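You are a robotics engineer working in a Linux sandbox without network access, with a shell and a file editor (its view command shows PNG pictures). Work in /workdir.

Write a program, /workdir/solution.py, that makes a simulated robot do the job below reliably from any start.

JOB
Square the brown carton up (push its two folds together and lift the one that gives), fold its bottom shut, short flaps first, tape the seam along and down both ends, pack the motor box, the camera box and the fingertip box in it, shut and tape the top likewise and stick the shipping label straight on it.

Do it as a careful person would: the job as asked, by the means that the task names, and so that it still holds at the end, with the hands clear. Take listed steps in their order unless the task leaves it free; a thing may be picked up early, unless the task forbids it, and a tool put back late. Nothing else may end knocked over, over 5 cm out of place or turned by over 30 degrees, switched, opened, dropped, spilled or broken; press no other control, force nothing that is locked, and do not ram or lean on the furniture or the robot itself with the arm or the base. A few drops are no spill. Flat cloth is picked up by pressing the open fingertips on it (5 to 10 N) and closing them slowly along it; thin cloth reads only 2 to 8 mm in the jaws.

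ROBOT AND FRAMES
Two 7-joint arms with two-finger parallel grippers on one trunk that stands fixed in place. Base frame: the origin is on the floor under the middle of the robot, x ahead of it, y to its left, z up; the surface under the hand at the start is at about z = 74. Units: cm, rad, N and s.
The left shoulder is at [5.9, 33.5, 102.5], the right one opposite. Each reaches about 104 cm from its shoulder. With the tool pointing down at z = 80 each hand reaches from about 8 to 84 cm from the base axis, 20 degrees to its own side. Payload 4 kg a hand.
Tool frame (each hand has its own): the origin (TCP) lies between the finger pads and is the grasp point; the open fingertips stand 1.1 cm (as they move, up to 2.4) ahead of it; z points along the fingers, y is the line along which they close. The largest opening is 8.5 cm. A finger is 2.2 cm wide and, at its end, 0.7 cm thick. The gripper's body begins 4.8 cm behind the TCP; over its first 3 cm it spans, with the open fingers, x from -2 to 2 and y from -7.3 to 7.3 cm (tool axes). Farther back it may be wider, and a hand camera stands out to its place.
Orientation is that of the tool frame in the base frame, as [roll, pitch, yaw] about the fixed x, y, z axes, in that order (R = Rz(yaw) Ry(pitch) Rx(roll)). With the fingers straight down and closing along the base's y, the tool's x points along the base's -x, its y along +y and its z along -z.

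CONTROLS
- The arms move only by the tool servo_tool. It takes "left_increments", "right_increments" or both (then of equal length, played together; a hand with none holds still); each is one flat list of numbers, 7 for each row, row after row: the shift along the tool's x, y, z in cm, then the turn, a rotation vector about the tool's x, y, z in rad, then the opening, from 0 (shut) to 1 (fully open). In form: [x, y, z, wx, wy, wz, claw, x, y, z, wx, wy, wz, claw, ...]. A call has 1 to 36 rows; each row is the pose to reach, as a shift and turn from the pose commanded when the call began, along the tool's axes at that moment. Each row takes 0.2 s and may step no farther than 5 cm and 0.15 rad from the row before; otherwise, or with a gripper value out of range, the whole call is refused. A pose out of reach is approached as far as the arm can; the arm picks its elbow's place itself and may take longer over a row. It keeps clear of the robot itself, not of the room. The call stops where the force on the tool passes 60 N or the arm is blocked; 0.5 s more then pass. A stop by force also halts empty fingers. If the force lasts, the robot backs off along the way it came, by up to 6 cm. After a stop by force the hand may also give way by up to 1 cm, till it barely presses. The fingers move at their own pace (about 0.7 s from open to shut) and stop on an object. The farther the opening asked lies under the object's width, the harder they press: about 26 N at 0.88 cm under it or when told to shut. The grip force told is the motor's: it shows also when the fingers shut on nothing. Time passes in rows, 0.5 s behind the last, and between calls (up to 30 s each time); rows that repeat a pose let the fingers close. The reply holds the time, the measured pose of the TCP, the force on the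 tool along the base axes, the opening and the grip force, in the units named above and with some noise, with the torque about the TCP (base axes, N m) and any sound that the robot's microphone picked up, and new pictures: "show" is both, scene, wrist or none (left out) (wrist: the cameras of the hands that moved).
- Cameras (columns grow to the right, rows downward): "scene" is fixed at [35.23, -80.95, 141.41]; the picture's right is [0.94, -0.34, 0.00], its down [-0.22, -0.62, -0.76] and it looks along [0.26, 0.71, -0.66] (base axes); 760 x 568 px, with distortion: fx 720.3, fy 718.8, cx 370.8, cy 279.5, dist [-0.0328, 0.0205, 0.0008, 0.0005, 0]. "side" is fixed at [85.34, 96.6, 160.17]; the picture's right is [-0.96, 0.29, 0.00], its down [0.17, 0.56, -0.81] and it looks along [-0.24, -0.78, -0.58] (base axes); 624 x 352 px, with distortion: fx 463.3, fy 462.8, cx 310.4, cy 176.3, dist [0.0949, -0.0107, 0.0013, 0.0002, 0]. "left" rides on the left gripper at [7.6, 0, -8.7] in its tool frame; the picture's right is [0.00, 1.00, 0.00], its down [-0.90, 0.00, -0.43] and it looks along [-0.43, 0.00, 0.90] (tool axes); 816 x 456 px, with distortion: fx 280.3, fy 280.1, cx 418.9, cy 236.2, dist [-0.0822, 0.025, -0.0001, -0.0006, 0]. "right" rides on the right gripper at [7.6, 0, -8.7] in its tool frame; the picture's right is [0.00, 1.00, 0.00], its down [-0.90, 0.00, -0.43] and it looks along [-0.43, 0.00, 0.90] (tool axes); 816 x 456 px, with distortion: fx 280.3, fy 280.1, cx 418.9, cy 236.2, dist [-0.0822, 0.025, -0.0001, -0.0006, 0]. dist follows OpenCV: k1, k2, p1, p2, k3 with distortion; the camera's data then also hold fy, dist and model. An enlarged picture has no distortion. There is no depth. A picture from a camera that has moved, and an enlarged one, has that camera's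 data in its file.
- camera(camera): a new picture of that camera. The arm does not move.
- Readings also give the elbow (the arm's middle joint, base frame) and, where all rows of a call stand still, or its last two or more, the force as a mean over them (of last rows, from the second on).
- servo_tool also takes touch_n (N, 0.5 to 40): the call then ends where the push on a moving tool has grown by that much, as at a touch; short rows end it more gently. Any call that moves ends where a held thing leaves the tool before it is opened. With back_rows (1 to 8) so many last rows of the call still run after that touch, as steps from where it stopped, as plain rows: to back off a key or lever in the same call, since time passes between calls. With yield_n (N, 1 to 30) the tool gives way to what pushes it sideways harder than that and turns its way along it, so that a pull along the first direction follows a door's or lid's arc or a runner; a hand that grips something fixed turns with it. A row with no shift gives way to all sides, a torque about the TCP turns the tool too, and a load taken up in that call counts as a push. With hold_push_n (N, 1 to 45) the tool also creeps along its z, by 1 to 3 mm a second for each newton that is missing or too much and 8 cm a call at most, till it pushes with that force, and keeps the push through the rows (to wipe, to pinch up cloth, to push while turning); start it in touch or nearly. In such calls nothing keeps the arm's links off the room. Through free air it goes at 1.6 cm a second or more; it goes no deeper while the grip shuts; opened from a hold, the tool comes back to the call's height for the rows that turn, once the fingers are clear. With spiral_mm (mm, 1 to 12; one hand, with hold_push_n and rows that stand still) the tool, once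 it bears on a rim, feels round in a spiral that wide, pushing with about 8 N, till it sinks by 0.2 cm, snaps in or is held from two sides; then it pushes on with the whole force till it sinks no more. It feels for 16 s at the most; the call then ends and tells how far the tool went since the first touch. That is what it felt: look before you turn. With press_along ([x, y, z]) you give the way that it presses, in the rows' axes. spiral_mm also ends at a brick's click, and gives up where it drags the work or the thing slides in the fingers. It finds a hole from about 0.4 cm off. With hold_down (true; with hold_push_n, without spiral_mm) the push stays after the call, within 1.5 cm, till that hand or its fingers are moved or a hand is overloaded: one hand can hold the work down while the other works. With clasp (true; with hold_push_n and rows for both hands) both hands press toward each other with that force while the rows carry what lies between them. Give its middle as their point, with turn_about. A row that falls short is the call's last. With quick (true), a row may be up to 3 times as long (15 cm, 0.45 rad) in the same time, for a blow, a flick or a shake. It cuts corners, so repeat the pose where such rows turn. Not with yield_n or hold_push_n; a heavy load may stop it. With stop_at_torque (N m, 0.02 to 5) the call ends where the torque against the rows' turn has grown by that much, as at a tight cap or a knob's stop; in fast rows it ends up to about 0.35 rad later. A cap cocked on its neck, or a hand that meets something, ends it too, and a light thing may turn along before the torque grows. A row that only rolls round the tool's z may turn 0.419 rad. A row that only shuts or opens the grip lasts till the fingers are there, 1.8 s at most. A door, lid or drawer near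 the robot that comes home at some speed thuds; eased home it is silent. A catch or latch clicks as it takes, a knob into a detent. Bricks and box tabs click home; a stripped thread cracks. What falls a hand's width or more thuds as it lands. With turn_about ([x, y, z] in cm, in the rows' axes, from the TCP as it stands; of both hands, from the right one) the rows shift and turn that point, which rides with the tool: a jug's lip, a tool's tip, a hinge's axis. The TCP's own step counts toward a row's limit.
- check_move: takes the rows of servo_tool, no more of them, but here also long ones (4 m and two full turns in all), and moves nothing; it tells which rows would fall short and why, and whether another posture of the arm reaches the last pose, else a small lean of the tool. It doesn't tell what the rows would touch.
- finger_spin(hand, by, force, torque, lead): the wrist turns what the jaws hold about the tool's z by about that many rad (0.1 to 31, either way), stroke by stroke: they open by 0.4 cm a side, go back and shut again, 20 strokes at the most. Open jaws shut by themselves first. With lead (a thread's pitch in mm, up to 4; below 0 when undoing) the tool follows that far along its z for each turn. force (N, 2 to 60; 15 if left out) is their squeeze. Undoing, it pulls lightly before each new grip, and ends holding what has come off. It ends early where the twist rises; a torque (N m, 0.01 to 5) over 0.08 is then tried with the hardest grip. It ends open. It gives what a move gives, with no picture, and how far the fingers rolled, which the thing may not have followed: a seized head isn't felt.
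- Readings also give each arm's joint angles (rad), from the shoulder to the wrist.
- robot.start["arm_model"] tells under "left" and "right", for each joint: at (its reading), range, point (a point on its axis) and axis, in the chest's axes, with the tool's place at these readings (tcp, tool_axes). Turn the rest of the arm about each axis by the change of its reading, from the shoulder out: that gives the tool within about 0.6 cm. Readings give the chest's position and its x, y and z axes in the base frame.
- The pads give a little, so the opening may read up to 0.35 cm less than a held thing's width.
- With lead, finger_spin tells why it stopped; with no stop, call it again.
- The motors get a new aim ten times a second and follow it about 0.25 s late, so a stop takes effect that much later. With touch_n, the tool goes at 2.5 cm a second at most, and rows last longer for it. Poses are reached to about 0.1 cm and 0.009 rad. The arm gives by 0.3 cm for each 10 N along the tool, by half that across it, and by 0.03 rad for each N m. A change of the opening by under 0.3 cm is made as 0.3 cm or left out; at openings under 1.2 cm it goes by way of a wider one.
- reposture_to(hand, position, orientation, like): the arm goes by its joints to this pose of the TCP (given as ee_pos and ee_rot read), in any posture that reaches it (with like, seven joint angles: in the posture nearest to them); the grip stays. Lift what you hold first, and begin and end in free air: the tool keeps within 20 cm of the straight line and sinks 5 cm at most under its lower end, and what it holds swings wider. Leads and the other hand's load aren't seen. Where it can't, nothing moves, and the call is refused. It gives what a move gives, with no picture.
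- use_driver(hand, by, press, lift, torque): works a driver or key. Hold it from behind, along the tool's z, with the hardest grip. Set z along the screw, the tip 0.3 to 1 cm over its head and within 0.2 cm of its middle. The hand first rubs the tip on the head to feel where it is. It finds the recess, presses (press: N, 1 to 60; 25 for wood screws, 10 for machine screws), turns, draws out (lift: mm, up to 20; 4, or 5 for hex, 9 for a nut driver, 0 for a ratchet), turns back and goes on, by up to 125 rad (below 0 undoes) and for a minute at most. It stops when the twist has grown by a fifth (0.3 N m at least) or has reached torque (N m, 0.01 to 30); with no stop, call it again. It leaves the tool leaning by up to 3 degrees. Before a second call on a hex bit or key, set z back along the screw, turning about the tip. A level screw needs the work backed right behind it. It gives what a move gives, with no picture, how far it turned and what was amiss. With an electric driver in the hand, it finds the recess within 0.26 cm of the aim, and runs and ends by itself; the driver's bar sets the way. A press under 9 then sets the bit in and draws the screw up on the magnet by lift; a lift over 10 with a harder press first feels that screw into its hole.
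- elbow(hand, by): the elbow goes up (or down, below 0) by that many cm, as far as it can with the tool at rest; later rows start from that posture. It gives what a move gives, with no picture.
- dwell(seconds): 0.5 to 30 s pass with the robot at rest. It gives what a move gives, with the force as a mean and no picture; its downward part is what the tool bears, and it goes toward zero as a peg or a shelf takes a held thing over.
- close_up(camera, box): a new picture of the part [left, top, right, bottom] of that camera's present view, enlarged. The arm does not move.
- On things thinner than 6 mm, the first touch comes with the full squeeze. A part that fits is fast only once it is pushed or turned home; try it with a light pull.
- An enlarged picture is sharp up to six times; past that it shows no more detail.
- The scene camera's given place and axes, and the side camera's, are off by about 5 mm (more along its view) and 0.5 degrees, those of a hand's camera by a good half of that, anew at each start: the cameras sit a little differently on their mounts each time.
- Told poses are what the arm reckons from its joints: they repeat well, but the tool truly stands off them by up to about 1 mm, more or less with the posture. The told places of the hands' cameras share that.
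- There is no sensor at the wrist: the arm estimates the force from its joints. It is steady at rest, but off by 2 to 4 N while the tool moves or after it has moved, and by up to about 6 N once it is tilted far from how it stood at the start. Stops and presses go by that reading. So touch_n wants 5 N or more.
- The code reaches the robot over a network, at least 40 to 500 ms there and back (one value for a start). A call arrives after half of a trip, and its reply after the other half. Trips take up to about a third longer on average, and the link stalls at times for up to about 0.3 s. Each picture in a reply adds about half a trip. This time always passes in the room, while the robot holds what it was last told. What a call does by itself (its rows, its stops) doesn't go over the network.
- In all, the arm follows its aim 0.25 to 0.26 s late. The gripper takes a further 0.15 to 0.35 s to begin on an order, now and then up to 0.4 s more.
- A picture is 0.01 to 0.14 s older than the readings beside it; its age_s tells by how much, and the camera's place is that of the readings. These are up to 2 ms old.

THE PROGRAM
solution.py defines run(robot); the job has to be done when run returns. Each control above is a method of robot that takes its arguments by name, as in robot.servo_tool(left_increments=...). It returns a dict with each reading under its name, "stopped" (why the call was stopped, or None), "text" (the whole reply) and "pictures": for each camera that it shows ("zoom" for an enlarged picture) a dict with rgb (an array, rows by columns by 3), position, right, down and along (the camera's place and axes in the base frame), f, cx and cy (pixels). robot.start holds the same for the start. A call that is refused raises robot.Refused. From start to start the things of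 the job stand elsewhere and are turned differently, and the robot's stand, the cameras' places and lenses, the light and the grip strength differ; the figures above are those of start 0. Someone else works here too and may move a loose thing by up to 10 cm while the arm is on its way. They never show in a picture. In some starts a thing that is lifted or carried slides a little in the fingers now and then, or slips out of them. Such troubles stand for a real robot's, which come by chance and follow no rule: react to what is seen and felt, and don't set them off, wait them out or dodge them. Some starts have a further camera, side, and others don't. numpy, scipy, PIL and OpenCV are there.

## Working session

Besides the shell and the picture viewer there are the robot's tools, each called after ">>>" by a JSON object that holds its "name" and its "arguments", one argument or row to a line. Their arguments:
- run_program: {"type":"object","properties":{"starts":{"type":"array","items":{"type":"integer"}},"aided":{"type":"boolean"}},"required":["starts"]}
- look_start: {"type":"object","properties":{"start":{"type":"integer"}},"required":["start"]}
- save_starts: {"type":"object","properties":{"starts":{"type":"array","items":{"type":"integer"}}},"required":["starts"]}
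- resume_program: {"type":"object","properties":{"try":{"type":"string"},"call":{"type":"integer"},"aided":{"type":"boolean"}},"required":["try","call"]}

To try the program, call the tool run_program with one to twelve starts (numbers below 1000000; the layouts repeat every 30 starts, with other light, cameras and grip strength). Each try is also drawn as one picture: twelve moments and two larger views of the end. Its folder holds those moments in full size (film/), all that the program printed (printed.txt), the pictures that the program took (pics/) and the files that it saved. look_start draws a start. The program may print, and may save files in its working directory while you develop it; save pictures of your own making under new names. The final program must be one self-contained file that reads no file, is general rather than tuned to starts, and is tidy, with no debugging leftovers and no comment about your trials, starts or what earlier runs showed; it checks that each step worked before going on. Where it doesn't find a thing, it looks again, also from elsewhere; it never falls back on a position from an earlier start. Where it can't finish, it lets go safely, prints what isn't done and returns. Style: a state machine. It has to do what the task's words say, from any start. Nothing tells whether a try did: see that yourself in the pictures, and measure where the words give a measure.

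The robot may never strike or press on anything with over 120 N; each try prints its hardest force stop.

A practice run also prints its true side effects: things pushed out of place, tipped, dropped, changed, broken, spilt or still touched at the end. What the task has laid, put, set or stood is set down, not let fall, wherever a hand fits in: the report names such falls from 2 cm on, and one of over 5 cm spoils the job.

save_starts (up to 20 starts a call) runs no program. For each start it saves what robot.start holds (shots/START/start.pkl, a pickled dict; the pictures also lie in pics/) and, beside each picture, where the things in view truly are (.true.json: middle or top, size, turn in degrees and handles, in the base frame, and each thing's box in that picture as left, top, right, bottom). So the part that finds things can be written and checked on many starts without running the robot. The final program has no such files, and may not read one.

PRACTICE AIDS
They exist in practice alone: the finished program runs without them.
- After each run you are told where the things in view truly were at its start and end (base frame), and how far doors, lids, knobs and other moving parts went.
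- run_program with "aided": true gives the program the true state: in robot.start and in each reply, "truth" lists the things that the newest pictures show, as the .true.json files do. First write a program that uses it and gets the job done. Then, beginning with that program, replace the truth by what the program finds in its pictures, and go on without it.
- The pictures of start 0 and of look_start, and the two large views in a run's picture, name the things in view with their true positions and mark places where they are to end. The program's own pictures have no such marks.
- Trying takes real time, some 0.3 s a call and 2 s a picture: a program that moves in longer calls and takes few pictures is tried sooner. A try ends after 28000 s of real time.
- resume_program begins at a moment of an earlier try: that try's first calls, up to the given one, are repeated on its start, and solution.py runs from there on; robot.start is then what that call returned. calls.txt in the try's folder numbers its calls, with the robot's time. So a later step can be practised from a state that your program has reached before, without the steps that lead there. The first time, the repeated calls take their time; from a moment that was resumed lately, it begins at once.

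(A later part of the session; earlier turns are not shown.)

```bash
cd /workdir && cat parts/c_vision.py parts/d_things.py
```

```text
# ------------------------------------------------------------------------------------------------ vision

TABLE_COLOUR = np.array([102.0, 121.0, 148.0])


def ramp(value, low, high):
    return np.clip((value - low) / (high - low), 0, 1)


class View:
    """An undistorted picture of a hand camera, with per-pixel evidence for the colours of the job's things."""

    def __init__(self, picture, robot_balls):
        self.K = np.array([[picture["f"], 0, picture["cx"]], [0, picture.get("fy", picture["f"]), picture["cy"]], [0, 0, 1]])
        self.rgb = cv2.undistort(np.ascontiguousarray(picture["rgb"]), self.K, np.array(picture.get("dist", np.zeros(5)), float))
        self.told = np.array(picture["position"], float), np.stack([picture[k] for k in ("right", "down", "along")], 1)
        self.robot_balls = robot_balls
        self.calibrate(np.zeros(6), np.ones(3))

    def place(self, mount):
        """Takes the camera's offset on its mount: a shift and a turn, in its own axes."""
        position, axes = self.told
        self.position, self.axes = position + axes @ mount[:3], axes @ Rotation.from_rotvec(mount[3:]).as_matrix()

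    def calibrate(self, mount, gain):
        self.place(mount)
        self.gain, self.maps = gain, {}

    def project(self, points):
        local = (points - self.position) @ self.axes
        return local[:, :2] / np.maximum(local[:, 2:], 1.5) * self.K[[0, 1], [0, 1]] + self.K[:2, 2]

    def rays(self, pixels):
        flat = (np.asarray(pixels, float) - self.K[:2, 2]) / self.K[[0, 1], [0, 1]]
        rays = np.c_[flat, np.ones(len(flat))] @ self.axes.T
        return rays / np.linalg.norm(rays, axis=1, keepdims=True)

    def on_level(self, pixels, level):
        rays = self.rays(pixels)
        return self.position + rays * (level - self.position[2]) / np.minimum(rays[:, 2:], -1e-3)

    def free(self):
        """1 where no part of the robot is in the way."""
        if "free" not in self.maps:
            free = np.ones(self.rgb.shape[:2], np.uint8)
            for ball in self.robot_balls:
                ray = ball[:3] - self.position
                if ray @ self.axes[:, 2] > ball[3] + 1:
                    rim = aimed(ray, np.array([0.6, 0.48, 0.64]))[:, :2] @ np.array([cos(np.arange(0, 360, 30)), sin(np.arange(0, 360, 30))])
                    outline = self.project(ball[:3] + rim.T * (ball[3] * 1.15 + 0.25))
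                    cv2.fillConvexPoly(free, np.clip(outline, -3000, 3000).astype(np.int32), 0)
            self.maps["free"] = free
        return self.maps["free"]

    def colour(self, names):
        """How well each pixel fits one of some named colours, from 0 to 1; grey never counts more than half."""
        if "white" not in self.maps:
            r, g, b = cv2.split(cv2.GaussianBlur(self.rgb.astype(np.float32), (0, 0), 0.7) * self.gain.astype(np.float32) + 5)
            rg, gb = np.log(r / g), np.log(g / b)
            warm = ramp(rg + gb, 0.18, 0.34) * ramp(rg, 0.06, 0.13)
            red = ramp(r - g, 22, 42) * ramp(rg - 2 * gb, -0.08, 0.05)
            orange = np.maximum(ramp(r - b, 85, 105) * ramp(rg, 0.18, 0.25), ramp(rg, 0.33, 0.4)) * ramp(gb, 0.12, 0.22) * (1 - red)
            blue = np.maximum(ramp(b - g, 34, 44), ramp(gb, -0.27, -0.34) * ramp(b - g, 18, 26))
            self.maps.update(
                red=red, orange=orange, brown=warm * (1 - red) * (1 - orange) * ramp(gb, 0.9, 0.7), blue=blue,
                white=ramp(np.minimum(np.minimum(r, g), b), 125, 160) * ramp(np.abs(rg + gb), 0.24, 0.14),
                table=ramp(rg + gb, -0.16, -0.26) * (1 - blue), grey=0.5 * ramp(np.abs(rg + gb), 0.2, 0.12), warmth=rg + gb)
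        if names not in self.maps:
            self.maps[names] = np.minimum(sum(self.maps[name] for name in names.split()), 1)
        return self.maps[names]

    def sample(self, image, points, hiding=()):
        """The values of a map at points in space; NaN where they are out of sight."""
        pixels = self.project(points).astype(np.float32)
        pixels[(points - self.position) @ self.axes[:, 2] < 2] = -9
        padded = np.pad(pixels, ((0, -len(pixels) % 256), (0, 0))).reshape(-1, 256, 2)
        masked = np.where(self.unhidden(hiding), image, np.nan).astype(np.float32)
        return cv2.remap(masked, padded, None, cv2.INTER_LINEAR, borderValue=np.nan).ravel()[:len(points)]

    def painted(self, parts, window):
        """An image of a window (left, top, right, bottom) with each part's number, from 1 on, where it shows."""
        image = np.zeros((window[3] - window[1], window[2] - window[0]), np.uint8)
        for number, outlines in enumerate(parts, 1):
            for outline in outlines:
                cv2.fillConvexPoly(image, cv2.convexHull((np.clip(outline - window[:2], -3000, 3000) * 16).astype(np.int32)), number, shift=4)
        return image

    def outlines(self, solids):
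        """The pixels of the corners of those convex solids (n, corners, 3) that lie ahead."""
        ahead = ((solids - self.position) @ self.axes[:, 2]).max(1) > 2
        return self.project(solids.reshape(-1, 3)).reshape(len(solids), -1, 2)[ahead]

    def unhidden(self, blocks):
        """1 where neither the robot nor one of the blocks is in the picture."""
        if not blocks:
            return self.free()
        solids = np.array([corners(solid) for solid in blocks])
        return self.free() * (self.painted([self.outlines(solids)], np.array([0, 0, *self.rgb.shape[1::-1]])) == 0)


def colour_gain(views):
    """The gains that give the bench its usual colour in a camera's pictures."""
    pixels = np.vstack([view.rgb[::4, ::4].reshape(-1, 3) for view in views]).astype(float)
    bench = pixels[(pixels[:, 2] > 1.2 * pixels[:, 0]) & (pixels[:, 2] > 60)]
    return TABLE_COLOUR / np.median(bench, 0) if len(bench) > 200 else np.ones(3)


def find_mounts(views):
    """Each hand camera's offset on its mount, from features seen in several pictures; views is {hand: views}."""
    detector, matcher = cv2.SIFT_create(contrastThreshold=0.015, enable_precise_upscale=True), cv2.BFMatcher()
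    seen = [(HANDS.index(hand), view, *detector.detectAndCompute(cv2.cvtColor(view.rgb, cv2.COLOR_RGB2GRAY), view.free()))
            for hand in HANDS for view in views[hand]]
    pairs = []
    for first, second in combinations([item for item in seen if len(item[2]) > 1], 2):
        matches = [best for best, rival in matcher.knnMatch(first[3], second[3], 2) if best.distance < 0.8 * rival.distance]
        if matches and np.linalg.norm(first[1].position - second[1].position) > 5:
            pairs.append([(first[0], first[1], np.array([first[2][match.queryIdx].pt for match in matches])),
                          (second[0], second[1], np.array([second[2][match.trainIdx].pt for match in matches]))])

    def crossings(mounts, pair):
        for camera, view, _ in pair:
            view.place(mounts[6 * camera:6 * camera + 6])
        (a, along_a), (b, along_b) = ((view.position, view.rays(pixels)) for _, view, pixels in pair)
        normal = np.cross(along_a, along_b)
        size = np.maximum(np.linalg.norm(normal, axis=1), 1e-6)
        depth = np.einsum("ij,ij->i", np.cross(b - a, along_b), normal) / size ** 2
        return normal @ (b - a) / size, a + along_a * depth[:, None]

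    def misses(mounts):
        prior = mounts / np.tile([0.3] * 3 + [0.005] * 3, 2)
        return np.concatenate([crossings(mounts, pair)[0] / 0.15 for pair in pairs] + [prior] * 2)

    mounts = np.zeros(12)
    for tolerance in (1.5, 0.45):
        for pair in pairs:
            miss, point = crossings(mounts, pair)
            good = (np.abs(miss) < tolerance) & (point[:, 2] > TABLE - 2) & (point[:, 2] < TABLE + 28) & (np.abs(point[:, 0] - 50) < 45)
            pair[:] = [(camera, view, pixels[good]) for camera, view, pixels in pair]
        mounts = least_squares(misses, mounts, loss="soft_l1", x_scale=np.tile([1] * 3 + [0.02] * 3, 2)).x
    return {hand: mounts[6 * camera:6 * camera + 6] for camera, hand in enumerate(HANDS)}


# A shape is a list of parts, painted in their order: (colours, convex solids as an array of corners).
Place = namedtuple("Place", "x y yaw")
GRID = 0.5
GRID_X, GRID_Y = np.arange(10, 95, GRID), np.arange(-95, 55, GRID)


def from_above(views, colours, level, hiding=()):
    """A map of a level over the bench: how well each spot fits the colours, by the views that show it."""
    x, y = np.meshgrid(GRID_X, GRID_Y)
    points = np.c_[x.ravel(), y.ravel(), np.full(x.size, level)]
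    samples = np.array([view.sample(view.colour(colours), points, hiding) for view in views])
    return (np.nansum(samples, 0) / (np.isfinite(samples).sum(0) + 0.3)).reshape(x.shape).astype(np.float32)


def search(views, level, patches, yaws, hiding=()):
    """The best score and place of a flat pattern; patches are (colours, weight, outline in the thing's own x, y)."""
    maps = {colours: from_above(views, colours, level, hiding) for colours in {patch[0] for patch in patches}}
    half = int(max(np.linalg.norm(outline, axis=1).max() for _, _, outline in patches) / GRID) + 1
    best = None
    for yaw in yaws:
        score = 0
        for colours, weight, outline in patches:
            kernel = np.zeros((2 * half + 1,) * 2, np.float32)
            cv2.fillConvexPoly(kernel, ((outline @ yawed(yaw)[:2, :2].T / GRID + half) * 16).astype(np.int32), 1, shift=4)
            score = score + weight * cv2.filter2D(maps[colours], -1, kernel / kernel.sum(), borderType=cv2.BORDER_CONSTANT)
        row, column = np.unravel_index(score.argmax(), score.shape)
        if best is None or score[row, column] > best[0]:
            best = score[row, column], Place(GRID_X[column], GRID_Y[row], float(yaw))
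    return best


def rectangle(length, width, x=0.0, y=0.0):
    return np.array([[1, 1], [-1, 1], [-1, -1], [1, -1]]) * [length / 2, width / 2] + [x, y]


def disc(radius, x=0.0, y=0.0):
    angles = np.arange(0, 360, 20)
    return np.c_[x + radius * cos(angles), y + radius * sin(angles)]


def prism(outline, low, high):
    return np.vstack([np.c_[outline, np.full(len(outline), level)] for level in (low, high)])


def placed(shape, origin, R):
    return [(colours, np.asarray(solids) @ R.T + origin) for colours, solids in shape]


class Match:
    """Compares shapes with pictures: a pixel counts for a shape if it has the colour expected, else against it."""

    def __init__(self, views, shape_of, hiding=()):
        self.views, self.shape_of = views, shape_of
        self.masks, self.weights = [view.unhidden(hiding) for view in views], {}

    def tally(self, state):
        """The sum of the pixels' votes, and the number of pixels that voted."""
        shape, votes, voters = self.shape_of(state), 0.0, 0.0
        for k, view in enumerate(self.views):
            parts = [view.outlines(solids) for _, solids in shape]
            pixels = np.vstack([part.reshape(-1, 2) for part in parts] + [np.zeros((0, 2))])
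            if not len(pixels):
                continue
            size = view.rgb.shape[1::-1]
            window = np.r_[np.clip(pixels.min(0) - 1, 0, size), np.clip(pixels.max(0) + 2, 0, size)].astype(int)
            if window[2] > window[0] and window[3] > window[1]:
                image, crop = view.painted(parts, window), np.s_[window[1]:window[3], window[0]:window[2]]
                for number, (colours, _) in enumerate(shape, 1):
                    if (k, colours) not in self.weights:
                        self.weights[k, colours] = ((2 * view.colour(colours) - 1) * self.masks[k]).astype(np.float32)
                    inside = (image == number).view(np.uint8)
                    votes += cv2.mean(self.weights[k, colours][crop], inside)[0] * cv2.countNonZero(inside)
                    voters += cv2.countNonZero(inside & self.masks[k][crop])
        return votes, voters

    def agreement(self, state):
        """The share of the shape's visible pixels that have the colours expected; 0 if hardly any are visible."""
        votes, voters = self.tally(state)
        return 0.5 + 0.5 * votes / voters if voters > 150 else 0.0

    def fit(self, state, steps, halvings=5, hold=0.0):
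        """Climbs from a state to the best one near by; steps is {field: first step}. Leaving costs `hold` votes a step."""
        fields, first = list(steps), np.array(list(steps.values()), float)
        origin = np.array([getattr(state, field) for field in fields], float)

        def moved(by):
            return state._replace(**dict(zip(fields, origin + by * first)))

        def worth(by):
            return self.tally(moved(by))[0] - hold * np.abs(by).sum()

        at = np.zeros(len(fields))
        best = worth(at)
        for size in 0.5 ** np.arange(halvings + 1):
            for _ in range(8):
                before = at
                for step in np.eye(len(fields)) * size:
                    for sign in (1, -1):
                        value = worth(at + sign * step)
                        if value > best:
                            at, best = at + sign * step, value
                            break
                if at is before:
                    break
                value = worth(2 * at - before)
                if value > best:
                    at, best = 2 * at - before, value
        return moved(at)


# ------------------------------------------------------------------------------------------------ things

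class Carton(namedtuple("Carton", "x y yaw roll skew short near far sealed")):
    """The carton on the bench. It rolls about u: 0 lying with its bottom to the robot, 90 bottom up, 270 top up.

    skew is the angle between its walls. short, near and far are the angles, from straight to shut at 90,
    of the flaps at the end being worked on: the bottom, or the top once the bottom is sealed.
    """

    @property
    def u(self):
        return yawed(self.yaw)[:, 1]

    @property
    def v(self):
        return yawed(self.yaw)[:, 0]

    @property
    def centre(self):
        return np.array([self.x, self.y, self.boards()[0][:4, 2].mean()])

    def at(self, u=0.0, v=0.0, up=0.0):
        return self.centre + self.u * u + self.v * v + Z * up

    def boards(self):
        """Centres, axes and half sizes of the four walls and eight flaps."""
        rise = sin(self.skew)
        half_u, half_v, slant = HALF_U - 0.2 * (1 - rise), HALF_V - 0.15 * (1 - rise), Z * rise - Y * cos(self.skew)
        across = Y * rise + Z * cos(self.skew)
        middles = np.array([-slant * half_v, slant * half_v, Y * half_u, -Y * half_u])
        along, outward = np.array([Y, Y, slant, slant]), np.array([-Z, Z, across, -across])
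        worked = np.array([self.far, self.near, self.short, self.short] if self.sealed else [self.near, self.far, self.short, self.short])
        centres, axes = [middles], [np.stack([np.tile(X, (4, 1)), along, outward], 2)]
        halves = [[(HALF_WALL, half + BOARD / 2 * rise, BOARD / 2) for half in (half_u, half_u, half_v, half_v)]]
        for end, angles in ((-X, np.full(4, 90) if self.sealed else worked), (X, worked if self.sealed else np.zeros(4))):
            c, s = cos(angles)[:, None], sin(angles)[:, None]
            flap = end * c - outward * s
            centres.append(middles + end * np.array([[HALF_WALL], [HALF_WALL], [SHORT_HINGE], [SHORT_HINGE]]) + flap * FLAP / 2)
            axes.append(np.stack([flap, along, outward * c + end * s], 2))
            halves.append([(FLAP / 2, half, BOARD / 2) for half in (LONG_HALF, LONG_HALF, SHORT_HALF, SHORT_HALF)])
        R = yawed(self.yaw) @ rot(Y, self.roll)
        centres, axes, halves = np.vstack(centres) @ R.T, R @ np.vstack(axes), np.vstack(halves)
        lowest = (centres[:, 2] - (np.abs(axes[:, 2]) * halves).sum(1)).min()
        return centres + [self.x, self.y, TABLE - lowest], axes, halves

    def blocks(self):
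        return [Block(*board) for board in zip(*self.boards())]

    def solids(self):
        centres, axes, halves = self.boards()
        return centres[:, None] + (CORNER_SIGNS * halves[:, None]) @ axes.transpose(0, 2, 1)

    def bounds(self):
        """One block round all of it."""
        points = self.solids().reshape(-1, 3) @ yawed(self.yaw)
        return block(yawed(self.yaw) @ (points.min(0) + points.max(0)) / 2, yawed(self.yaw), np.ptp(points, axis=0))

    def shape(self):
        return [("brown orange", self.solids())]

    def gaps(self, places, blocks):
        """The least gap to the blocks, and the x nearest to the robot, were it to stand at places (n, 3)."""
        centres, axes, halves = self._replace(x=0, y=0, yaw=0).boards()
        mesh = np.array(list(product((-1, 0, 1), np.linspace(-1, 1, 8), (0,))))
        points = (centres[:, None] + (mesh * halves[:, None]) @ axes.transpose(0, 2, 1)).reshape(-1, 3)
        points = np.array([points @ yawed(yaw).T + [x, y, 0] for x, y, yaw in places])
        return gap_to_blocks(np.concatenate([points, np.full(points.shape[:2] + (1,), 0.4)], 2), blocks), points[..., 0].min(1)


def frame_of(place, level):
    return np.array([place.x, place.y, level]), yawed(place.yaw)


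def box_shape(name):
    colours = BOX_COLOUR[name].replace("orange", "orange brown") + " white grey"
    return [(colours, [CORNER_SIGNS * np.array(BOXES[name]) / 2])]


GUN_SHAPE = [("red", [prism(rectangle(12.8, 2.0, -8.8, -1.75), -1.5, 1.5)]),
             ("orange brown", [prism(disc(5.4, *ROLL), -2.4, 2.4)]),
             ("red", [prism(disc(3.65, *ROLL), 2.4, 2.4)])]
LABEL_SHAPE = [("white grey", [prism(rectangle(LABEL_LENGTH, LABEL_WIDTH), 0, 0)])]

# For each thing on the bench: the height of its own origin, its shape, and the blocks (centre, size) that cover it.
Kind = namedtuple("Kind", "level shape blocks")
KINDS = {name: Kind(TABLE + size[2] / 2, box_shape(name), [((0, 0, 0), size)]) for name, size in BOXES.items()}
KINDS["gun"] = Kind(GUN_LEVEL, GUN_SHAPE, [((*ROLL, 0), (10.4, 10.4, 5.8)), ((-8.8, -1.75, 0), (12.8, 2, 3)), ((12, -3, 0), (7, 6.5, 5.4))])
KINDS["label"] = Kind(FEEDER_TOP, LABEL_SHAPE, [((0, 0, 0), (LABEL_LENGTH, LABEL_WIDTH, 0.1))])
KINDS["feeder"] = Kind(FEEDER_TOP, None, [((2.9, 0, -3.75), (11.4, 11.8, 7.5))])
KINDS["tape roll"] = Kind(TABLE + 1.25, None, [((0, 0, 0), (10.6, 7, 2.5)), ((0, 0, 0), (7, 10.6, 2.5))])


def blocks_of(name, place):
    origin, R = frame_of(place, KINDS[name].level)
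    return [block(origin + R @ np.array(centre), R, size) for centre, size in KINDS[name].blocks]


def spot(name, views, hiding=(), raised=0.0):
    """Searches the bench for a box, the gun or the label, raised above its usual level; None if it is not seen."""
    if name == "gun":
        level, yaws = GUN_LEVEL + 2, range(0, 360, 10)
        patches = [("red", 0.5, disc(3.4, *ROLL)), ("orange brown", 0.6, disc(5.4, *ROLL)), ("red", 0.4, rectangle(12, 2, -8.8, -1.75)),
                   ("red white", -0.3, disc(8, *ROLL))]
    elif name == "label":
        level, yaws = FEEDER_TOP, range(-85, 90, 5)
        patches = [("white", 2.6, rectangle(LABEL_LENGTH, LABEL_WIDTH)), ("white", -2.6, rectangle(LABEL_LENGTH + 5, LABEL_WIDTH + 5))]
    else:
        (length, width, height), colour = BOXES[name], BOX_COLOUR[name]
        level, yaws = TABLE + height, range(0, 180, 10)
        patches = [(colour, 2, rectangle(length, width)), (colour + " white", 1, rectangle(length, width)),
                   ("white", 1, rectangle(length, 0.35 * width)), (colour + " white", -2.5, rectangle(length + 3, width + 3)),
                   (colour, -1, rectangle(length, 0.35 * width))]
    score, place = search(views, level + raised, patches, yaws, hiding)
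    return place if score > 0.5 else None


def find(name, views, hiding=(), raised=0.0):
    """Like spot, with the thing's outline then fitted to the pictures."""
    kind, place = KINDS[name], spot(name, views, hiding, raised)
    if place is None:
        return None
    match = Match(views, lambda at: placed(kind.shape, *frame_of(at, kind.level + raised)), hiding)
    place = match.fit(place, {"x": 0.8, "y": 0.8, "yaw": 6}, 4)
    return place if match.agreement(place) > 0.58 else None


def find_tape_roll(views):
    score, place = search(views, TABLE + 2, [("blue", 2.4, disc(5.6)), ("blue", -1.4, disc(3.4)), ("blue white", -1, disc(8))], [0])
    return place if score > 0.3 else None


def find_flat_carton(views, hiding):
    size = 2 * (HALF_WALL + FLAP), 2 * (HALF_U + HALF_V)
    _, place = search(views, TABLE + 1, [("brown", 1, rectangle(*size))], range(-80, 90, 10), hiding)
    match = Match(views, Carton.shape, hiding)
    carton = match.fit(Carton(*place, 0, FLAT, 0, 0, 0, False), {"x": 1, "y": 1, "yaw": 4})
    return carton if match.agreement(carton) > 0.85 else None


def find_bench(views):
    """The bench's front edge, and the blocks that stand for the leaflet and for everything round the bench."""
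    patches = [("white", 1, rectangle(4, 42, 2)), ("table", 0.5, rectangle(3, 50, -1.5)), ("white", -1, rectangle(3, 50, -1.5)),
               ("table", 0.25, rectangle(4, 5, 2, 23.5)), ("table", 0.25, rectangle(4, 5, 2, -23.5))]
    score, leaflet = search(views, TABLE, patches, range(-21, 22, 3))
    covered = from_above(views, "table", TABLE)[np.abs(GRID_Y - leaflet.y) < 55].mean(0) > 0.15
    if score < 0.6 or not covered.any():
        return None
    return bench_of(GRID_X[covered.argmax()], leaflet)


Bench = namedtuple("Bench", "front blocks")
MAST = block((-4.5, 0, 125), np.eye(3), (7, 7, 110))


def bench_of(front, leaflet):
    """The leaflet and the wall are kept clear of, and so is what stands behind the leaflet's foot or beside the bench."""
    foot, R = frame_of(leaflet, TABLE)
    low = [((foot[0] + 36, 0), (60, 300)), ((front + 40, foot[1] + 114), (80, 80)), ((front + 40, foot[1] - 92), (80, 80))]
    return Bench(front, [block(foot + R @ [5.4, 0, 13.1], R @ rot(Y, 20), (1.2, 42, 28.4)),
                         block((foot[0] + 52, 0, 120), np.eye(3), (60, 300, 120)), MAST,
                         *(block((*centre, TABLE + 6), np.eye(3), (*size, 13)) for centre, size in low)])


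def tape_contrasts(views, carton):
    """How much warmer the seam's line is than the board beside it: down the right end, along the top, down the left end."""
    line = [(-11.45, -3.5), (-11.45, -1.5), *((u, 0.05) for u in (-9, -6, -3, 0, 3, 6, 9)), (11.45, -1.5), (11.45, -3.5)]
    across, contrasts = np.arange(-7, 7.1, 0.25), []
    for u, up in line:
        point = carton.at(u, up=SHUT_TOP + up)
        normal = Z if up > 0 else carton.u * np.sign(u)
        seen = [view.sample(view.colour("warmth"), point + carton.v * across[:, None]) for view in views if unit(view.position - point) @ normal > 0.15]
        found = [np.median(row[np.abs(across) < 1.6]) - np.median(row[np.abs(across) > 4]) for row in seen if np.isfinite(row).all()]
        contrasts.append(max(found, key=abs, default=np.nan))
    return np.array(contrasts)


def tape_shows(views, carton):
    return True


def label_on(views, carton):
    """The label's place on the shut carton's top; None if it is not there."""
    top, R = carton.at(up=SHUT_TOP), yawed(carton.yaw)
    match = Match(views, lambda at: placed(LABEL_SHAPE, *frame_of(at, top[2])))
    label = match.fit(Place(*carton.at(v=3.6)[:2], carton.yaw + 90), {"x": 1.5, "y": 1.5, "yaw": 10})
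    inside = np.abs((frame_of(label, 0)[0] - top) @ R)[:2] < [HALF_V - LABEL_WIDTH / 2 + 0.5, HALF_U - LABEL_LENGTH / 2]
    return label if inside.all() and match.agreement(label) > 0.8 else None
```

```bash
cd /workdir && cat parts/e_paths.py
```

```text
# ------------------------------------------------------------------------------------------------- paths

CAMERA = np.array([7.6, 0, -8.7])
Grip = namedtuple("Grip", "along high lean")
GUN_GRIP = Grip(-5.8, 0.5, 45.0)
GUN_BALLS = np.array([(ROLL[0] + 2.7 * cos(a), ROLL[1] + 2.7 * sin(a), 0, 2.9) for a in range(0, 360, 60)]
                     + [(*ROLLER[:2], z, 1.4) for z in (-1.4, 1.4)] + [(11, -2.5, 0, 2.6)] + [(x, -1.75, 0, 1.6) for x in (-14, -11)])
# The roller's way, for a shut carton: along u, above the top, and the gun's slope. It is pressed in by about 1 cm.
TAPE_START = [(-18, 5, 80), (-14, -7, 86), (-11.4, -7, 86), (-11.4, -1, 82), (-11.4, 0, 80), (-11.1, 0.5, 78), (-10.5, 0.8, 75), (-3, 0.8, 62)]
TAPE_END = [(10, 0.8, 42), (11.6, 0.9, 42), (12.6, 0.7, 42), (12.7, -0.2, 42), (11.8, -1, 42), (11.8, -7, 42)]
TAPE_CUT = [(12, -7, 47), (12, -7, 66), (15, -7, 66), (16, 8, 66)]
# Where each box goes: along u, and the choices along v.
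SLOTS = {"motor box": (3.3, (4.0,)), "camera box": (3.3, (-4.3,)), "fingertip box": (-3.3, (-2.0, 0.0, 2.0))}
CARTON_FLOOR = 0.8


def above(pose, height):
    return shifted(pose, Z * height)


def edge_at(point, R, towards, opening=0.0, short=0.0):
    """Like tips_at, for that edge of the fingertips which faces a direction."""
    return shifted(tips_at(point, R, opening, short), -R[:, 0] * 1.1 * np.sign(R[:, 0] @ towards))


def sights(target, azimuth, elevation, distance, rolls=(0, 90, 180, 270)):
    """Options for a hand whose camera looks at a point from about that direction."""
    options = []
    for aside, higher, roll in product((-25, 0, 25), (-10, 0, 12), rolls):
        out, up = yawed(azimuth + aside) @ X, elevation + higher
        back = out * cos(up) + Z * sin(up)
        R = aimed(-back, Z * cos(up) - out * sin(up)) @ rot(Z, roll) @ rot(Y, 12)
        options.append((abs(aside) / 40 + abs(higher) / 25, [Pose(target + back * distance - R @ CAMERA, R, 0.5)]))
    return options


def resting_on(point, R):
    """The pose that puts the lowest edge of the shut fingertips at the level of a point, above it."""
    return above(tips_at(point, R), 1.1 * abs(R[2, 0]) + 0.7 * abs(R[2, 1]))


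def on_bench(point, height):
    return np.array([point[0], point[1], TABLE + height])


def drag_options(hand, shoulder, start, goal):
    """A fingertip presses on the flat carton and goes along with it."""
    options = []
    for (u, v), lean, roll in product(((13, 0), (13, -7), (8, -7)), (5, 22, 40), (0, 90, 180, 270)):
        points = [on_bench(carton.at(SIDE[hand] * u, v), 0.55) for carton in (start, goal)]
        R = leaning(unit((shoulder - points[0]) * [1, 1, 0]), lean) @ rot(Z, roll)
        first, last = (resting_on(point, yawed(turn) @ R) for point, turn in zip(points, (0, goal.yaw - start.yaw)))
        options.append((lean / 30 + (13 - u - v) / 12, [above(first, 12), above(first, 1.5), first, last, above(last, 12)]))
    return options


def right_fold(carton, skew, press, v=0.0, most=35, lower=0.0):
    """The right fingertip behind the upper right corner of the lying carton, with the walls at that angle."""
    hinge, push = on_bench(carton.at(9.1 * cos(carton.skew) - 11, v), 0.65), 0.45 * skew
    point = hinge + carton.u * (press * cos(push) - 18.2 * cos(skew)) + Z * (18.2 * sin(skew) - 0.6 * press * sin(push) - lower)
    return edge_at(point, leaning(carton.u, np.interp(skew, [2, 90], [6, most]), -1), carton.u, short=1.0)


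def opening_options(hand, carton, shift):
    """The left fingertip stops the left fold while the right one pushes the right fold in and lifts it.

    Both hands go `shift` to the right with the open carton.
    """
    stages = [(2, 0), (3, 1.4), (6, 1.4), (15, 1.3), (30, 0.7), (45, 0.5), (60, 0.5), (75, 0.5), (92, 0.5), (70, 0.3), (50, 0.3), (32, -0.3), (24, -1.2)]
    u, options = carton.u, []
    slides = [-u * shift * share for share in (0, 0, 0, 0, 0, 0.3, 0.7, 1, 1, 1, 1, 1, 1)]

    def left_fold(skew, press, v, camera, tilt):
        lean = np.interp(skew, [15, 60], [6, 30 if camera > 0 else 45])
        R = rot(u, np.interp(skew, [15, 45], [0, -tilt])) @ leaning(u, lean, camera)
        return edge_at(on_bench(carton.at(20.1 - press, v), 0.2 + 2.2 * (sin(lean) - sin(6)) + 0.7 * abs(R[2, 1])), R, -u)

    for v, camera, tilt in product((0, -2, 2, -3.6, 3.6), *(((1, -1), (0, 22)) if hand == "left" else ((-1,), (0,)))):
        if hand == "left":
            outside, path = left_fold(0, -1.5, v, camera, 0), [left_fold(*stage, v, camera, tilt) for stage in stages]
        else:
            outside, path = edge_at(on_bench(carton.at(-21.6, v), 0.3), leaning(u, 6, -1), u), [right_fold(carton, *stage, v) for stage in stages]
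        path = [shifted(pose, slide) for pose, slide in zip(path, slides)]
        options.append((abs(v) / 4 + tilt / 40, [above(outside, 14), above(outside, 1.8), outside, *path, above(path[-1], 14)]))
    return options


def overbend_options(hand, carton):
    """The left fingertip pins the lowest bottom flap while the right one folds the walls far past square."""
    options = []
    if hand == "right":
        for v, most in product((0, -2.5), (35, 22, 10)):
            clear = right_fold(carton, carton.skew, -1.8, v, most, 0.5)
            path = [right_fold(carton, skew, 0.1, v, most, 0.5) for skew in np.linspace(carton.skew, 133.5, 8)]
            back = [right_fold(carton, skew, -0.5, v, most, 0.5) for skew in (110, 80)]
            options.append((abs(v) / 4 + (35 - most) / 15, [above(clear, 10), clear, clear, *path, *back, *[above(back[-1], 10)] * 2]))
        return options
    for u, turn, lean in product((-2, 2), (20, 0, 35, -15), (44, 52, 60)):
        out = yawed(-turn) @ -carton.v
        pin = resting_on(on_bench(carton.at(9.1 * cos(carton.skew) + u, -13.4), BOARD - 0.95), leaning(out, lean))
        ready, away = shifted(pin, out * 2.5 + Z * 2.8), shifted(pin, out * 7 + Z * 14)
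        options.append((abs(turn - 20) / 40 + (u + 2) / 8 + (lean - 44) / 16, [away, ready, *[pin] * 11, ready, away]))
    return options


def carry_options(hand, start, goal):
    """Two fingertips on each end wall lift the carton, roll it and set it down."""
    roll, options = goal.roll - start.roll, []
    stages = [start._replace(**{field: getattr(start, field) + (getattr(goal, field) - getattr(start, field)) * share
                                for field in ("x", "y", "yaw", "roll")}) for share in np.linspace(0, 1, 7)]
    frames = [(carton.centre, yawed(carton.yaw), carton.roll - start.roll) for carton in stages]
    for lean, (splay, camera) in product((-70, -55, -40, -25), ((35, 1), (45, 1), (56, 1), (50, -1), (60, -1))):
        def clasp(stage, half, lift):
            centre, R, rolled = frames[stage]
            out, back = R[:, 1] * SIDE[hand], R @ rot(Y, lean + rolled + (max(-roll, 0) if roll else 45)) @ Z
            tool = aimed(-back * cos(splay) - out * sin(splay), out * camera)
            return edge_at(centre + out * half + Z * lift, tool, -out, 0.5)

        options.append((0, [clasp(0, 14.5, 13), clasp(0, 14, 0), clasp(0, 10.7, 0), *(clasp(stage, 10.7, 2) for stage in range(7)),
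                            clasp(6, 10.7, 0.7), clasp(6, 10.7, -0.2), clasp(6, 14, 0), clasp(6, 14.5, 13)]))
    return options


def on_flap(hinge, out, angle, radius, R, short):
    """A fingertip on the outside of a flap that stands at that angle from upright."""
    return tips_at(hinge + (Z * cos(angle) - out * sin(angle)) * radius + (out * cos(angle) + Z * sin(angle)) * 1.35, R, short=short)


def short_flap_options(hand, carton, angle):
    """A fingertip folds a short flap that far in, so that its crease takes a set."""
    out, options = carton.u * SIDE[hand], []
    hinge, angles = carton.at(up=5.3) + out * 11, [-20, *np.linspace(0, angle, 9), *np.linspace(angle, 50, 5)[1:]]
    for tilt in (0, 10):
        path = [on_flap(hinge, out, a, 6.5, rot(carton.u, -tilt) @ leaning(out, np.interp(a, [0, 90, 120, 140, 160], [45, 20, 15, 7, 0])), 0.8) for a in angles]
        options.append((tilt / 10, [above(path[0], 10), *path, above(path[-1], 12)]))
    return options


def long_flap_options(hand, carton, u, angle, cameras=(1,)):
    """A fingertip folds a long flap down and lets it rise again: the left hand the near one, the right hand the far one."""
    out, options = -carton.v * SIDE[hand], []
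    hinge = carton.at(u * SIDE[hand], up=5.1) + out * 9.2
    angles = [-20, 0, 15, 30, 50, 70, angle, 70, 35]
    for lean, tilt, camera in product((0, 12, -12), (14, 26), cameras):
        R = rot(carton.v, -tilt * SIDE[hand]) @ leaning(out, lean + (30 if hand == "left" else 0), camera)
        path = [on_flap(hinge, out, a, np.interp(a, [-20, 0, 15, 30, 90], [7.6, 7.8, 7.3, 6.8, 5.5]), R, 1.0) for a in angles]
        options.append((abs(lean) / 20 + tilt / 25, [above(path[0], 9), *path, above(path[-1], 9)]))
    return options


def short_flap_hold(carton):
    """The open right hand presses both short flaps down, on the far half of the opening."""
    down = tips_at(carton.at(v=4, up=SHORT_HINGE + 0.55), aimed(-Z, -carton.v), 1.0)
    return [above(down, 13), above(down, 4), down]


def seam_hold_options(carton):
    """The open left hand presses both long flaps down, near the left end."""
    options = []
    for lean, camera in product((35, 45, 55), (-1, 1)):
        down = tips_at(carton.at(7, up=SHUT_TOP + 1.1 * sin(lean) - 1.1), leaning(carton.u, lean, camera), 1.0)
        options.append((abs(lean - 35) / 15, [above(down, 13), above(down, 2.5), down]))
    return options


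def side_hold_options(carton):
    """A left fingertip presses on the far flap, clear of the gun's way."""
    options = []
    for u, turn, lean in product((5, 0, -4), (15, 30, 50), (50, 63)):
        down = resting_on(carton.at(u, 7.2, SHUT_TOP - 0.85), leaning(yawed(-turn) @ carton.u, lean, -1))
        options.append((abs(lean - 50) / 25 + (5 - u) / 20, [above(down, 7), above(down, 1.6), down]))
    return options


def hand_on_gun(grip):
    """The right hand's place and orientation in the gun's own axes."""
    return np.array([grip.along, -1.75, grip.high]), leaning(-X, grip.lean, -1)


def holding_gun(origin, axes, grip, opening=0.0):
    p, R = hand_on_gun(grip)
    return Pose(origin + axes @ p, axes @ R, opening)


def gun_load(grip):
    p, R = hand_on_gun(grip)
    return np.c_[(GUN_BALLS[:, :3] - p) @ R, GUN_BALLS[:, 3]]


def taping(carton, way, grip):
    path = []
    for u, up, slope in way:
        x, y = -carton.u * cos(slope) - Z * sin(slope), Z * cos(slope) - carton.u * sin(slope)
        axes = np.stack([x, y, np.cross(x, y)], 1)
        path.append(holding_gun(carton.at(u, up=SHUT_TOP + up) - axes @ ROLLER, axes, grip))
    return path


def holding_box(name, place, lean, offset, margin, raised=0.0):
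    """A hand round a box, its camera along the box's x and leaning that way, `margin` wider open than the box."""
    _, width, height = BOXES[name]
    origin, R = frame_of(place, TABLE + raised + height - 0.3)
    return Pose(origin + R[:, 0] * offset, leaning(R[:, 0], lean), (width + margin) / STROKE)


def box_load(name, lean, offset):
    length, width, height = BOXES[name]
    centres = [(x - offset, 0, 0.3 - height / 2) for x in np.array([-1, 0, 1]) * (length / 2 - 1.5)]
    return np.c_[np.array(centres) @ leaning(X, lean), np.full(3, width / 2 + 0.5)]


def holding_label(edge, way, back, up, pitch, turn, camera, opening):
    """A hand whose flat jaws hold the label's near strip; the tips are `back` before and `up` above a point."""
    fingers = way * cos(pitch) - Z * sin(pitch)
    R = aimed(fingers, np.cross(Z, way) * camera) @ rot(Y, turn * camera)
    return Pose(edge - way * back + Z * up - R[:, 2] * finger_reach(0), R, opening)


def label_taking(place, turn, camera):
    origin, R = frame_of(place, FEEDER_TOP + 0.15)
    return [holding_label(origin - R[:, 0] * (LABEL_LENGTH / 2 - 1.5), R[:, 0], back, up, pitch, turn, camera, opening)
            for back, up, pitch, opening in ((5, 9, 15, 0.3), (4, 1, 15, 0.3), (0, 0, 15, 0.3), (-0.3, 2, 25, 0), (1, 5, 25, 0), (6, 9, 25, 0), (7, 15, 25, 0))]


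def label_laying(middle, way, turn, camera):
    return [holding_label(middle + way * LABEL_LENGTH / 2, way, back, up, pitch, turn, camera, opening)
            for back, up, pitch, opening in ((7.5, 14, 25, 0), (7.5, 6.7, 25, 0), (8.6, 4.5, 25, 0), (9.3, 2.8, 25, 0), (9.6, 1.8, 28, 0),
                                             (14, 2.2, 28, 0.25), (16, 12, 28, 0.25))]


def press_options(points, out):
    """A fingertip presses on some points in turn."""
    options = []
    for turn, lean, camera in product((0, 40, -40), (25, 12), (1, -1)):
        R = leaning(yawed(turn) @ out, lean, camera)
        downs = [resting_on(point - Z * 0.6, R) for point in points]
        path = [pose for down in downs for pose in (above(down, 1.8), down, above(down, 1.8))]
        options.append((abs(turn) / 80, [above(path[0], 9), *path, above(path[-1], 9)]))
    return options
```

```bash
cd /workdir && sed -n 1,380p parts/f_job.py
```

```text
# --------------------------------------------------------------------------------------------------- job

# Where both arms reach all round the carton with ease.
HANDY = np.array([49.0, -18.0, 14.0])
SHIFTS = (0, 3, 6, 9)
STEPS = ["square the carton", "fold the bottom shut", "tape the bottom", *(f"pack the {name}" for name in BOXES),
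         "shut the top", "tape the top", "stick the label on"]


def moved(first, second, period=360):
    """Whether two places differ by more than looking twice would explain."""
    return np.hypot(first.x - second.x, first.y - second.y) > 1.2 or abs(wrap(first.yaw - second.yaw, period)) > 8


def skewed(carton, skew):
    """The lying carton with its walls at another angle and its lowest wall where it is."""
    x, y, _ = carton.at(HALF_V * (cos(carton.skew) - cos(skew)))
    return carton._replace(x=x, y=y, skew=skew)


def opened_up(flat, shift):
    x, y, _ = flat.at(-shift)
    return skewed(flat._replace(x=x, y=y), 28)


class Job:
    """The state machine. Each state looks first, acts, and returns the next state; on Trouble it is tried again."""

    def __init__(self, robot):
        self.rig = Rig(robot)
        self.mounts, self.gains = dict.fromkeys(HANDS, np.zeros(6)), dict.fromkeys(HANDS, np.ones(3))
        self.bench, self.carton, self.places, self.packed = None, None, {}, {}
        self.held, self.grip = {}, None
        self.visits, self.troubles, self.done = Counter(), Counter(), []

    def run(self, state="survey"):
        while state:
            try:
                self.visits[state] += 1
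                if self.visits[state] > 16:
                    break
                state = getattr(self, state)()
            except (Trouble, self.rig.robot.Refused) as trouble:
                print(f"{state}: {trouble}")
                key = state, len(self.done)
                self.troubles[key] += 1
                self.back_off()
                if self.troubles[key] > 3:
                    break
        self.let_go()
        missing = [step for step in STEPS if step not in self.done]
        print("Not done: " + ", ".join(missing) + "." if missing else "The carton is packed, taped and labelled.")

    def finished(self, step):
        if step not in self.done:
            self.done.append(step)

    # Keeping clear

    def things(self, *but):
        return [solid for name, place in self.places.items() if name not in but and name not in self.held.values()
                for solid in blocks_of(name, place)]

    def around(self, *but):
        """The blocks of everything but the carton and the things named."""
        return self.bench.blocks + self.things(*but)

    def everything(self, *but):
        return self.around(*but) + [self.carton.bounds()]

    def back_off(self):
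        """Draws the hands back and up from wherever they were interrupted."""
        for hand in HANDS:
            self.rig.resync(hand)
            pose = self.rig.aim[hand]
            if pose.p[2] < 108:
                back = shifted(pose, -pose.R[:, 2] * 2)
                for _ in range(2):
                    if not self.rig.move({hand: [back, above(back, min(16, 109 - pose.p[2]))]}, cm=2):
                        break

    def let_go(self):
        """Puts down what is still held and takes both hands away from the work."""
        try:
            if self.held.get("right") == "gun":
                self.return_gun()
            for hand in HANDS if self.carton else ():
                self.rig.park(hand, self.everything())
        except (Trouble, self.rig.robot.Refused) as trouble:
            print(f"clearing away: {trouble}")

    # Looking

    def snap(self, hand, load_hidden=True):
        picture = self.rig.note(self.rig.robot.camera(camera=hand))["pictures"][hand]
        view = View(picture, np.vstack([self.rig.balls(each, self.rig.load[each] if load_hidden else NO_LOAD) for each in HANDS]))
        view.calibrate(self.mounts[hand], self.gains[hand])
        return view

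    def look(self, options, blocks=None):
        """Pictures from the best of the options given for one hand or both."""
        blocks = blocks or self.everything()
        if len(options) == 2:
            plans = self.rig.plan_both(options, blocks)
        else:
            plans = {hand: self.rig.plan(hand, choices, blocks, load=self.rig.load[hand]) for hand, choices in options.items()}
        self.rig.begin(plans, blocks, settle=False)
        return [self.snap(hand) for hand in options]

    def watch(self, *guesses, **steps):
        """Looks at the carton from both sides and measures its place and the angles named in `steps`."""
        for azimuth, elevation, distance in ((105, 52, 42), (135, 62, 48)):
            views = self.look({hand: sights(self.carton.centre, self.carton.yaw + SIDE[hand] * azimuth, elevation, distance)
                               for hand in HANDS if hand not in self.held})
            match = Match(views, Carton.shape, self.things())
            fits = [match.fit(guess, {"x": 3, "y": 3, "yaw": 8, **steps}, 6) for guess in guesses or [self.carton]]
            carton = max(fits, key=lambda fit: match.tally(fit)[0])
            if match.agreement(carton) > 0.88:
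                self.carton = carton
                return views
        raise Trouble("the carton is not seen as it should be")

    def confirm(self, *hands):
        """A last look from where the hands stand ready: the carton must still be where it was measured."""
        match = Match([self.snap(hand) for hand in hands or HANDS], Carton.shape, self.things())
        carton = match.fit(self.carton, {"x": 2, "y": 2, "yaw": 6}, 3, hold=600)
        if moved(carton, self.carton):
            self.carton = carton
            raise Trouble("the carton has been moved")

    def look_for(self, name):
        """Finds a thing anew: from above its last place, then from farther off and other sides."""
        last = self.places[name]
        hand = "left" if last.y > self.carton.y else "right"
        for azimuth, elevation, distance in ((160, 74, 32), (100, 65, 44), (200, 60, 44)):
            views = self.look({hand: sights(np.array([last.x, last.y, KINDS[name].level]), SIDE[hand] * azimuth, elevation, distance)})
            if self.see(name, views):
                return self.places[name]
        raise Trouble(f"the {name} is not seen")

    def see(self, name, views):
        """Updates a thing's place from pictures; False if they do not show it."""
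        hiding = [] if name in ("gun", "label") else [solid for other in ("gun", "label") if other in self.places
                                                      for solid in blocks_of(other, self.places[other])]
        place = find(name, views, hiding)
        if place:
            self.places[name] = place
            if name == "label":
                self.places["feeder"] = place
        return place is not None

    def look_round(self):
        """Brings the places of the loose things up to date; those not seen keep their last place."""
        for hand, names in (("left", [name for name in ("label", *BOXES) if name in self.places]), ("right", ["gun"])):
            middle = np.mean([(*self.places[name][:2], TABLE + 3) for name in names], 0)
            views = self.look({hand: sights(middle, SIDE[hand] * 120, 72, 42)})
            for name in names:
                self.see(name, views)

    def survey(self):
        """Looks over the bench from several sides, finds how the cameras sit on their mounts, and finds the things."""
        rig, again = self.rig, self.visits["survey"] - 1
        unknown = [MAST, block((80, 0, 88), np.eye(3), (42, 200, 30)), block((45, 0, 80), np.eye(3), (60, 200, 14))]
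        rig.play({hand: [opened(above(rig.aim[hand], max(0, 107 - rig.aim[hand].p[2])), 1.0)] for hand in HANDS})
        views = {hand: [self.snap(hand)] for hand in HANDS}
        for x, azimuth, elevation, roll in ((42, 180, 78, 180), (52, 170, 58, 180), (48, 90, 74, 0)):
            options = {hand: [option for option in sights(np.array([x, y + again * 5 * (-1) ** again, 76.0]), SIDE[hand] * azimuth, elevation, 47, (roll,))]
                       for hand, y in (("left", 10), ("right", -42))}
            for hand, view in zip(HANDS, self.look(options, unknown)):
                views[hand].append(view)
        self.mounts, self.gains = find_mounts(views), {hand: colour_gain(views[hand]) for hand in HANDS}
        for hand in HANDS:
            for view in views[hand]:
                view.calibrate(self.mounts[hand], self.gains[hand])
        views = views["left"] + views["right"]
        self.bench, self.places = find_bench(views), {}
        unseen = [name for name in ("gun", "label", *BOXES) if not self.see(name, views)]
        roll = find_tape_roll(views)
        if roll:
            self.places["tape roll"] = roll
        carton = find_flat_carton(views, self.things())
        unseen += ["bench"] * (self.bench is None) + ["carton"] * (carton is None)
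        if unseen:
            raise Trouble("not seen: " + ", ".join(unseen))
        self.carton = carton
        return "place_flat"

    # Squaring the carton

    def placings(self, carton, places, wanted, front=0.5):
        """The cost of standing a carton at places: too near other things, or over the bench's edge."""
        gap, nearest = carton.gaps(places, self.around())
        return crowding(gap, wanted) + 3 * np.maximum(self.bench.front + front - nearest, 0)

    def opening_costs(self, places):
        """Rough costs (places, SHIFTS) of opening the flat carton at places and sliding it right meanwhile."""
        flat, u = self.carton, np.c_[-sin(places[:, 2]), cos(places[:, 2]), np.zeros(len(places))]

        def finger_gaps(reach, heights):
            balls = [[[*on_bench(place + along * reach + [aside, 0, 0], height), 1.3] for height in heights]
                     for aside in (-3, 0, 3) for place, along in zip(places, u)]
            return gap_to_blocks(np.array(balls), self.around()).reshape(3, -1).max(0)

        cost = self.placings(flat, places, 2) + crowding(finger_gaps(22.7, (1.5, 4)), 2) + crowding(finger_gaps(-22.7, (1.5, 4)), 2)
        totals = []
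        for shift in SHIFTS:
            front = places + u * (9.1 - shift)
            totals.append(self.placings(flat._replace(skew=135), front + u * 6.5, 2.5) + self.placings(flat._replace(skew=22), front - u * 8.6, 2.5)
                          + crowding(finger_gaps(-21.5 - shift, (7.5,)), 2) + np.linalg.norm(front[:, :2] - HANDY[:2], axis=1) ** 2 / 100 + shift / 12)
        return (cost + np.abs(places[:, 2]) / 10)[:, None] + np.transpose(totals)

    def opening_plans(self, flat, shift):
        return self.rig.plan_both({hand: opening_options(hand, flat, shift) for hand in HANDS}, self.around(), tried=5)

    def best_opening(self, places, tries):
        """The best way to open and square the flat carton at one of some places: its cost, the carton there, and the shift."""
        def cost_at(way):
            flat = self.carton._replace(x=way[0], y=way[1], yaw=way[2])
            return cost_of(lambda: self.opening_plans(flat, way[3]), lambda: self.squaring_plans(opened_up(flat, way[3])))

        ways = np.array([(*place, shift) for place in places for shift in SHIFTS])
        cost, row = best_place(ways, self.opening_costs(places).ravel(), cost_at, tries, 7)
        x, y, yaw, shift = ways[row or 0]
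        return cost, self.carton._replace(x=x, y=y, yaw=yaw), shift

    def place_flat(self):
        """Drags the flat carton to where there is room to open it, unless it lies there."""
        if self.visits["place_flat"] > 1:
            self.watch()
        here = self.best_opening(np.array([self.carton[:3]]), 3)[0]
        if here < 7 + 2 * self.visits["place_flat"]:
            return "open_up"
        places = np.array(list(product(np.arange(self.bench.front + 15, self.bench.front + 23, 1.2), np.arange(-44, -12, 1.2), (-6, 0, 6))))
        cost, goal, _ = self.best_opening(places, 6)
        if min(here, cost) == np.inf:
            raise Trouble("there is no room to open the carton")
        if here < cost + 1.5 * self.visits["place_flat"]:
            return "open_up"
        plans = self.rig.plan_both({hand: drag_options(hand, self.rig.arms[hand].shoulder, self.carton, goal) for hand in HANDS}, self.around())
        self.start(plans)
        self.play(plans, 1, 2)
        self.play(plans, 2, 3, cm=0.5, rest=1)
        self.play(plans, 3, 4, cm=1.2, rad=0.04)
        self.carton = goal
        self.play(plans, 4, 5)
        return "place_flat"

    def start(self, plans):
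        """Brings the hands to the starts of their plans and makes sure of the carton."""
        self.rig.begin(plans, self.everything())
        self.confirm(*plans)

    def play(self, plans, first, end=None, **options):
        self.rig.play({hand: plan.path[first:end] for hand, plan in plans.items()}, **options)

    def open_up(self):
        """Pushes the two folds together and lifts the right one, which gives."""
        if self.visits["open_up"] > 1:
            self.watch(self.carton._replace(skew=FLAT), self.carton._replace(skew=25), skew=8)
            if self.carton.skew > 16:
                return "square"
            self.carton = self.carton._replace(skew=max(self.carton.skew, FLAT))
        cost, _, shift = self.best_opening(np.array([self.carton[:3]]), 3)
        if cost == np.inf:
            return "place_flat"
        plans = self.opening_plans(self.carton, shift)
        self.start(plans)
        self.play(plans, 1, 2, cm=3)
        self.play(plans, 2, 7, cm=0.5, rad=0.05)
        self.play(plans, 7, 12, cm=1.2, rad=0.06, rest=5)
        self.play(plans, 12, 16, cm=1.2, rad=0.06)
        self.carton = opened_up(self.carton, shift)
        self.play(plans, 16)
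        return "square"

    def squaring_plans(self, carton):
        swept = [solid for skew in np.linspace(carton.skew, 135, 4) for solid in skewed(carton, skew).blocks()[5:8]]
        return self.rig.pair({"left": self.rig.rate("left", overbend_options("left", carton), self.around() + swept, tried=12),
                              "right": self.rig.rate("right", overbend_options("right", carton), self.around())})

    def square(self):
        """Folds the walls far past square and holds them there, since they spring back, until they rest square."""
        self.watch(skew=12)
        if self.carton.skew < 16:
            return "open_up"
        if self.carton.skew > 86:
            self.finished("square the carton")
            return "turn"
        plans = self.squaring_plans(self.carton)
        self.start(plans)
        self.play(plans, 1, 2, cm=2.5)
        self.play(plans, 2, 3, cm=0.6, rest=1)
        self.play(plans, 3, 11, cm=1.2)
        self.rig.wait(5)
        self.play(plans, 11, 13, cm=1.5)
        self.carton = skewed(self.carton, 90)
        self.play(plans, 13, cm=3)
        return "square"

    # Turning it over

    def station(self, roll, *works):
        """The best place for the carton in that attitude; works make the plans for what is to be done with it there."""
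        carton = self.carton._replace(roll=roll)
        places = np.array(list(product(np.arange(38, 60, 2.0), np.arange(-38, -6, 2.0), (0, 8, 16))))
        rough = self.placings(carton, places, 8, 2.5) + (((places - HANDY) / [10, 12, 16]) ** 2).sum(1)

        def cost_at(place):
            goal = carton._replace(**Place(*place)._asdict())
            return cost_of(*(partial(work, goal) for work in (*works, self.carry_plans)))

        cost, row = best_place(places, rough, cost_at, 8, 3.5 + 3.5 * len(works))
        if row is None:
            raise Trouble("there is no place to work on the carton")
        return carton._replace(**Place(*places[row])._asdict())

    def carry_plans(self, goal):
        return self.rig.plan_both({hand: carry_options(hand, self.carton, goal) for hand in HANDS}, self.around(), tried=10)

    def carry(self, goal):
        plans = self.carry_plans(goal)
        self.start(plans)
        self.play(plans, 1, 2)
        self.play(plans, 2, 3, cm=0.7, rest=2)
        self.carton = goal
        self.play(plans, 3, 11, cm=1.5, rad=0.08)
        self.play(plans, 11, 12, cm=0.3)
        self.rig.release({hand: plan.path[12:13] for hand, plan in plans.items()}, cm=0.7)
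        self.play(plans, 13)

    def turn(self):
        """Rolls the carton by quarter turns till the end to be worked on is up."""
        wanted = -90 if self.carton.sealed else 90
        if self.visits["turn"] > 1:
            self.watch(*(self.carton._replace(roll=self.carton.roll + turn) for turn in (0, 90, -90) if abs(self.carton.roll + turn) <= 90))
        if self.carton.roll == wanted:
            return "pack" if self.carton.sealed else "fold_short"
        roll = self.carton.roll + np.sign(wanted) * 90
        works = {90: (self.taping_plans, self.bottom_plans, self.short_plans), 0: (),
                 -90: (self.taping_plans, self.top_plans, self.packing_plans, self.short_plans)}
        self.carry(self.station(roll, *works[roll]))
        return "turn"

    def make_room(self, *works):
        """Moves the carton to a better place if the arms can hardly do some works on it where it stands."""
        if cost_of(*(partial(work, self.carton) for work in works)) > 14 * len(works) + 4 * self.visits["make_room"]:
            self.visits["make_room"] += 1
            self.carry(self.station(self.carton.roll, *works))
            self.watch()

    # Folding the flaps

    def short_plans(self, carton):
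        return self.rig.plan_both({hand: short_flap_options(hand, carton, 120 if carton.sealed else 163) for hand in HANDS}, self.around())

    def fold_short(self):
        """Folds both short flaps at once, so that the carton stays put; the bottom's so far that they stay in."""
        sealed = self.carton.sealed
        self.watch(short=15)
        if self.carton.short > (52 if sealed else 88):
            return "fold_top" if sealed else "fold_bottom"
        self.make_room(self.short_plans)
        plans = self.short_plans(self.carton)
        self.start(plans)
        self.play(plans, 1, 2)
        self.play(plans, 2, 11, cm=1.3)
        self.rig.wait(3)
        self.carton = self.carton._replace(short=61 if sealed else 95)
        self.play(plans, 11, cm=2.5)
        return "fold_short"

    def flaps_folded(self):
        self.watch(near=15, far=15)
        return min(self.carton.near, self.carton.far) > 38

    def bottom_plans(self, carton):
        return self.rig.plan_both({hand: long_flap_options(hand, carton, 1.5, 96) for hand in HANDS}, self.around())
```

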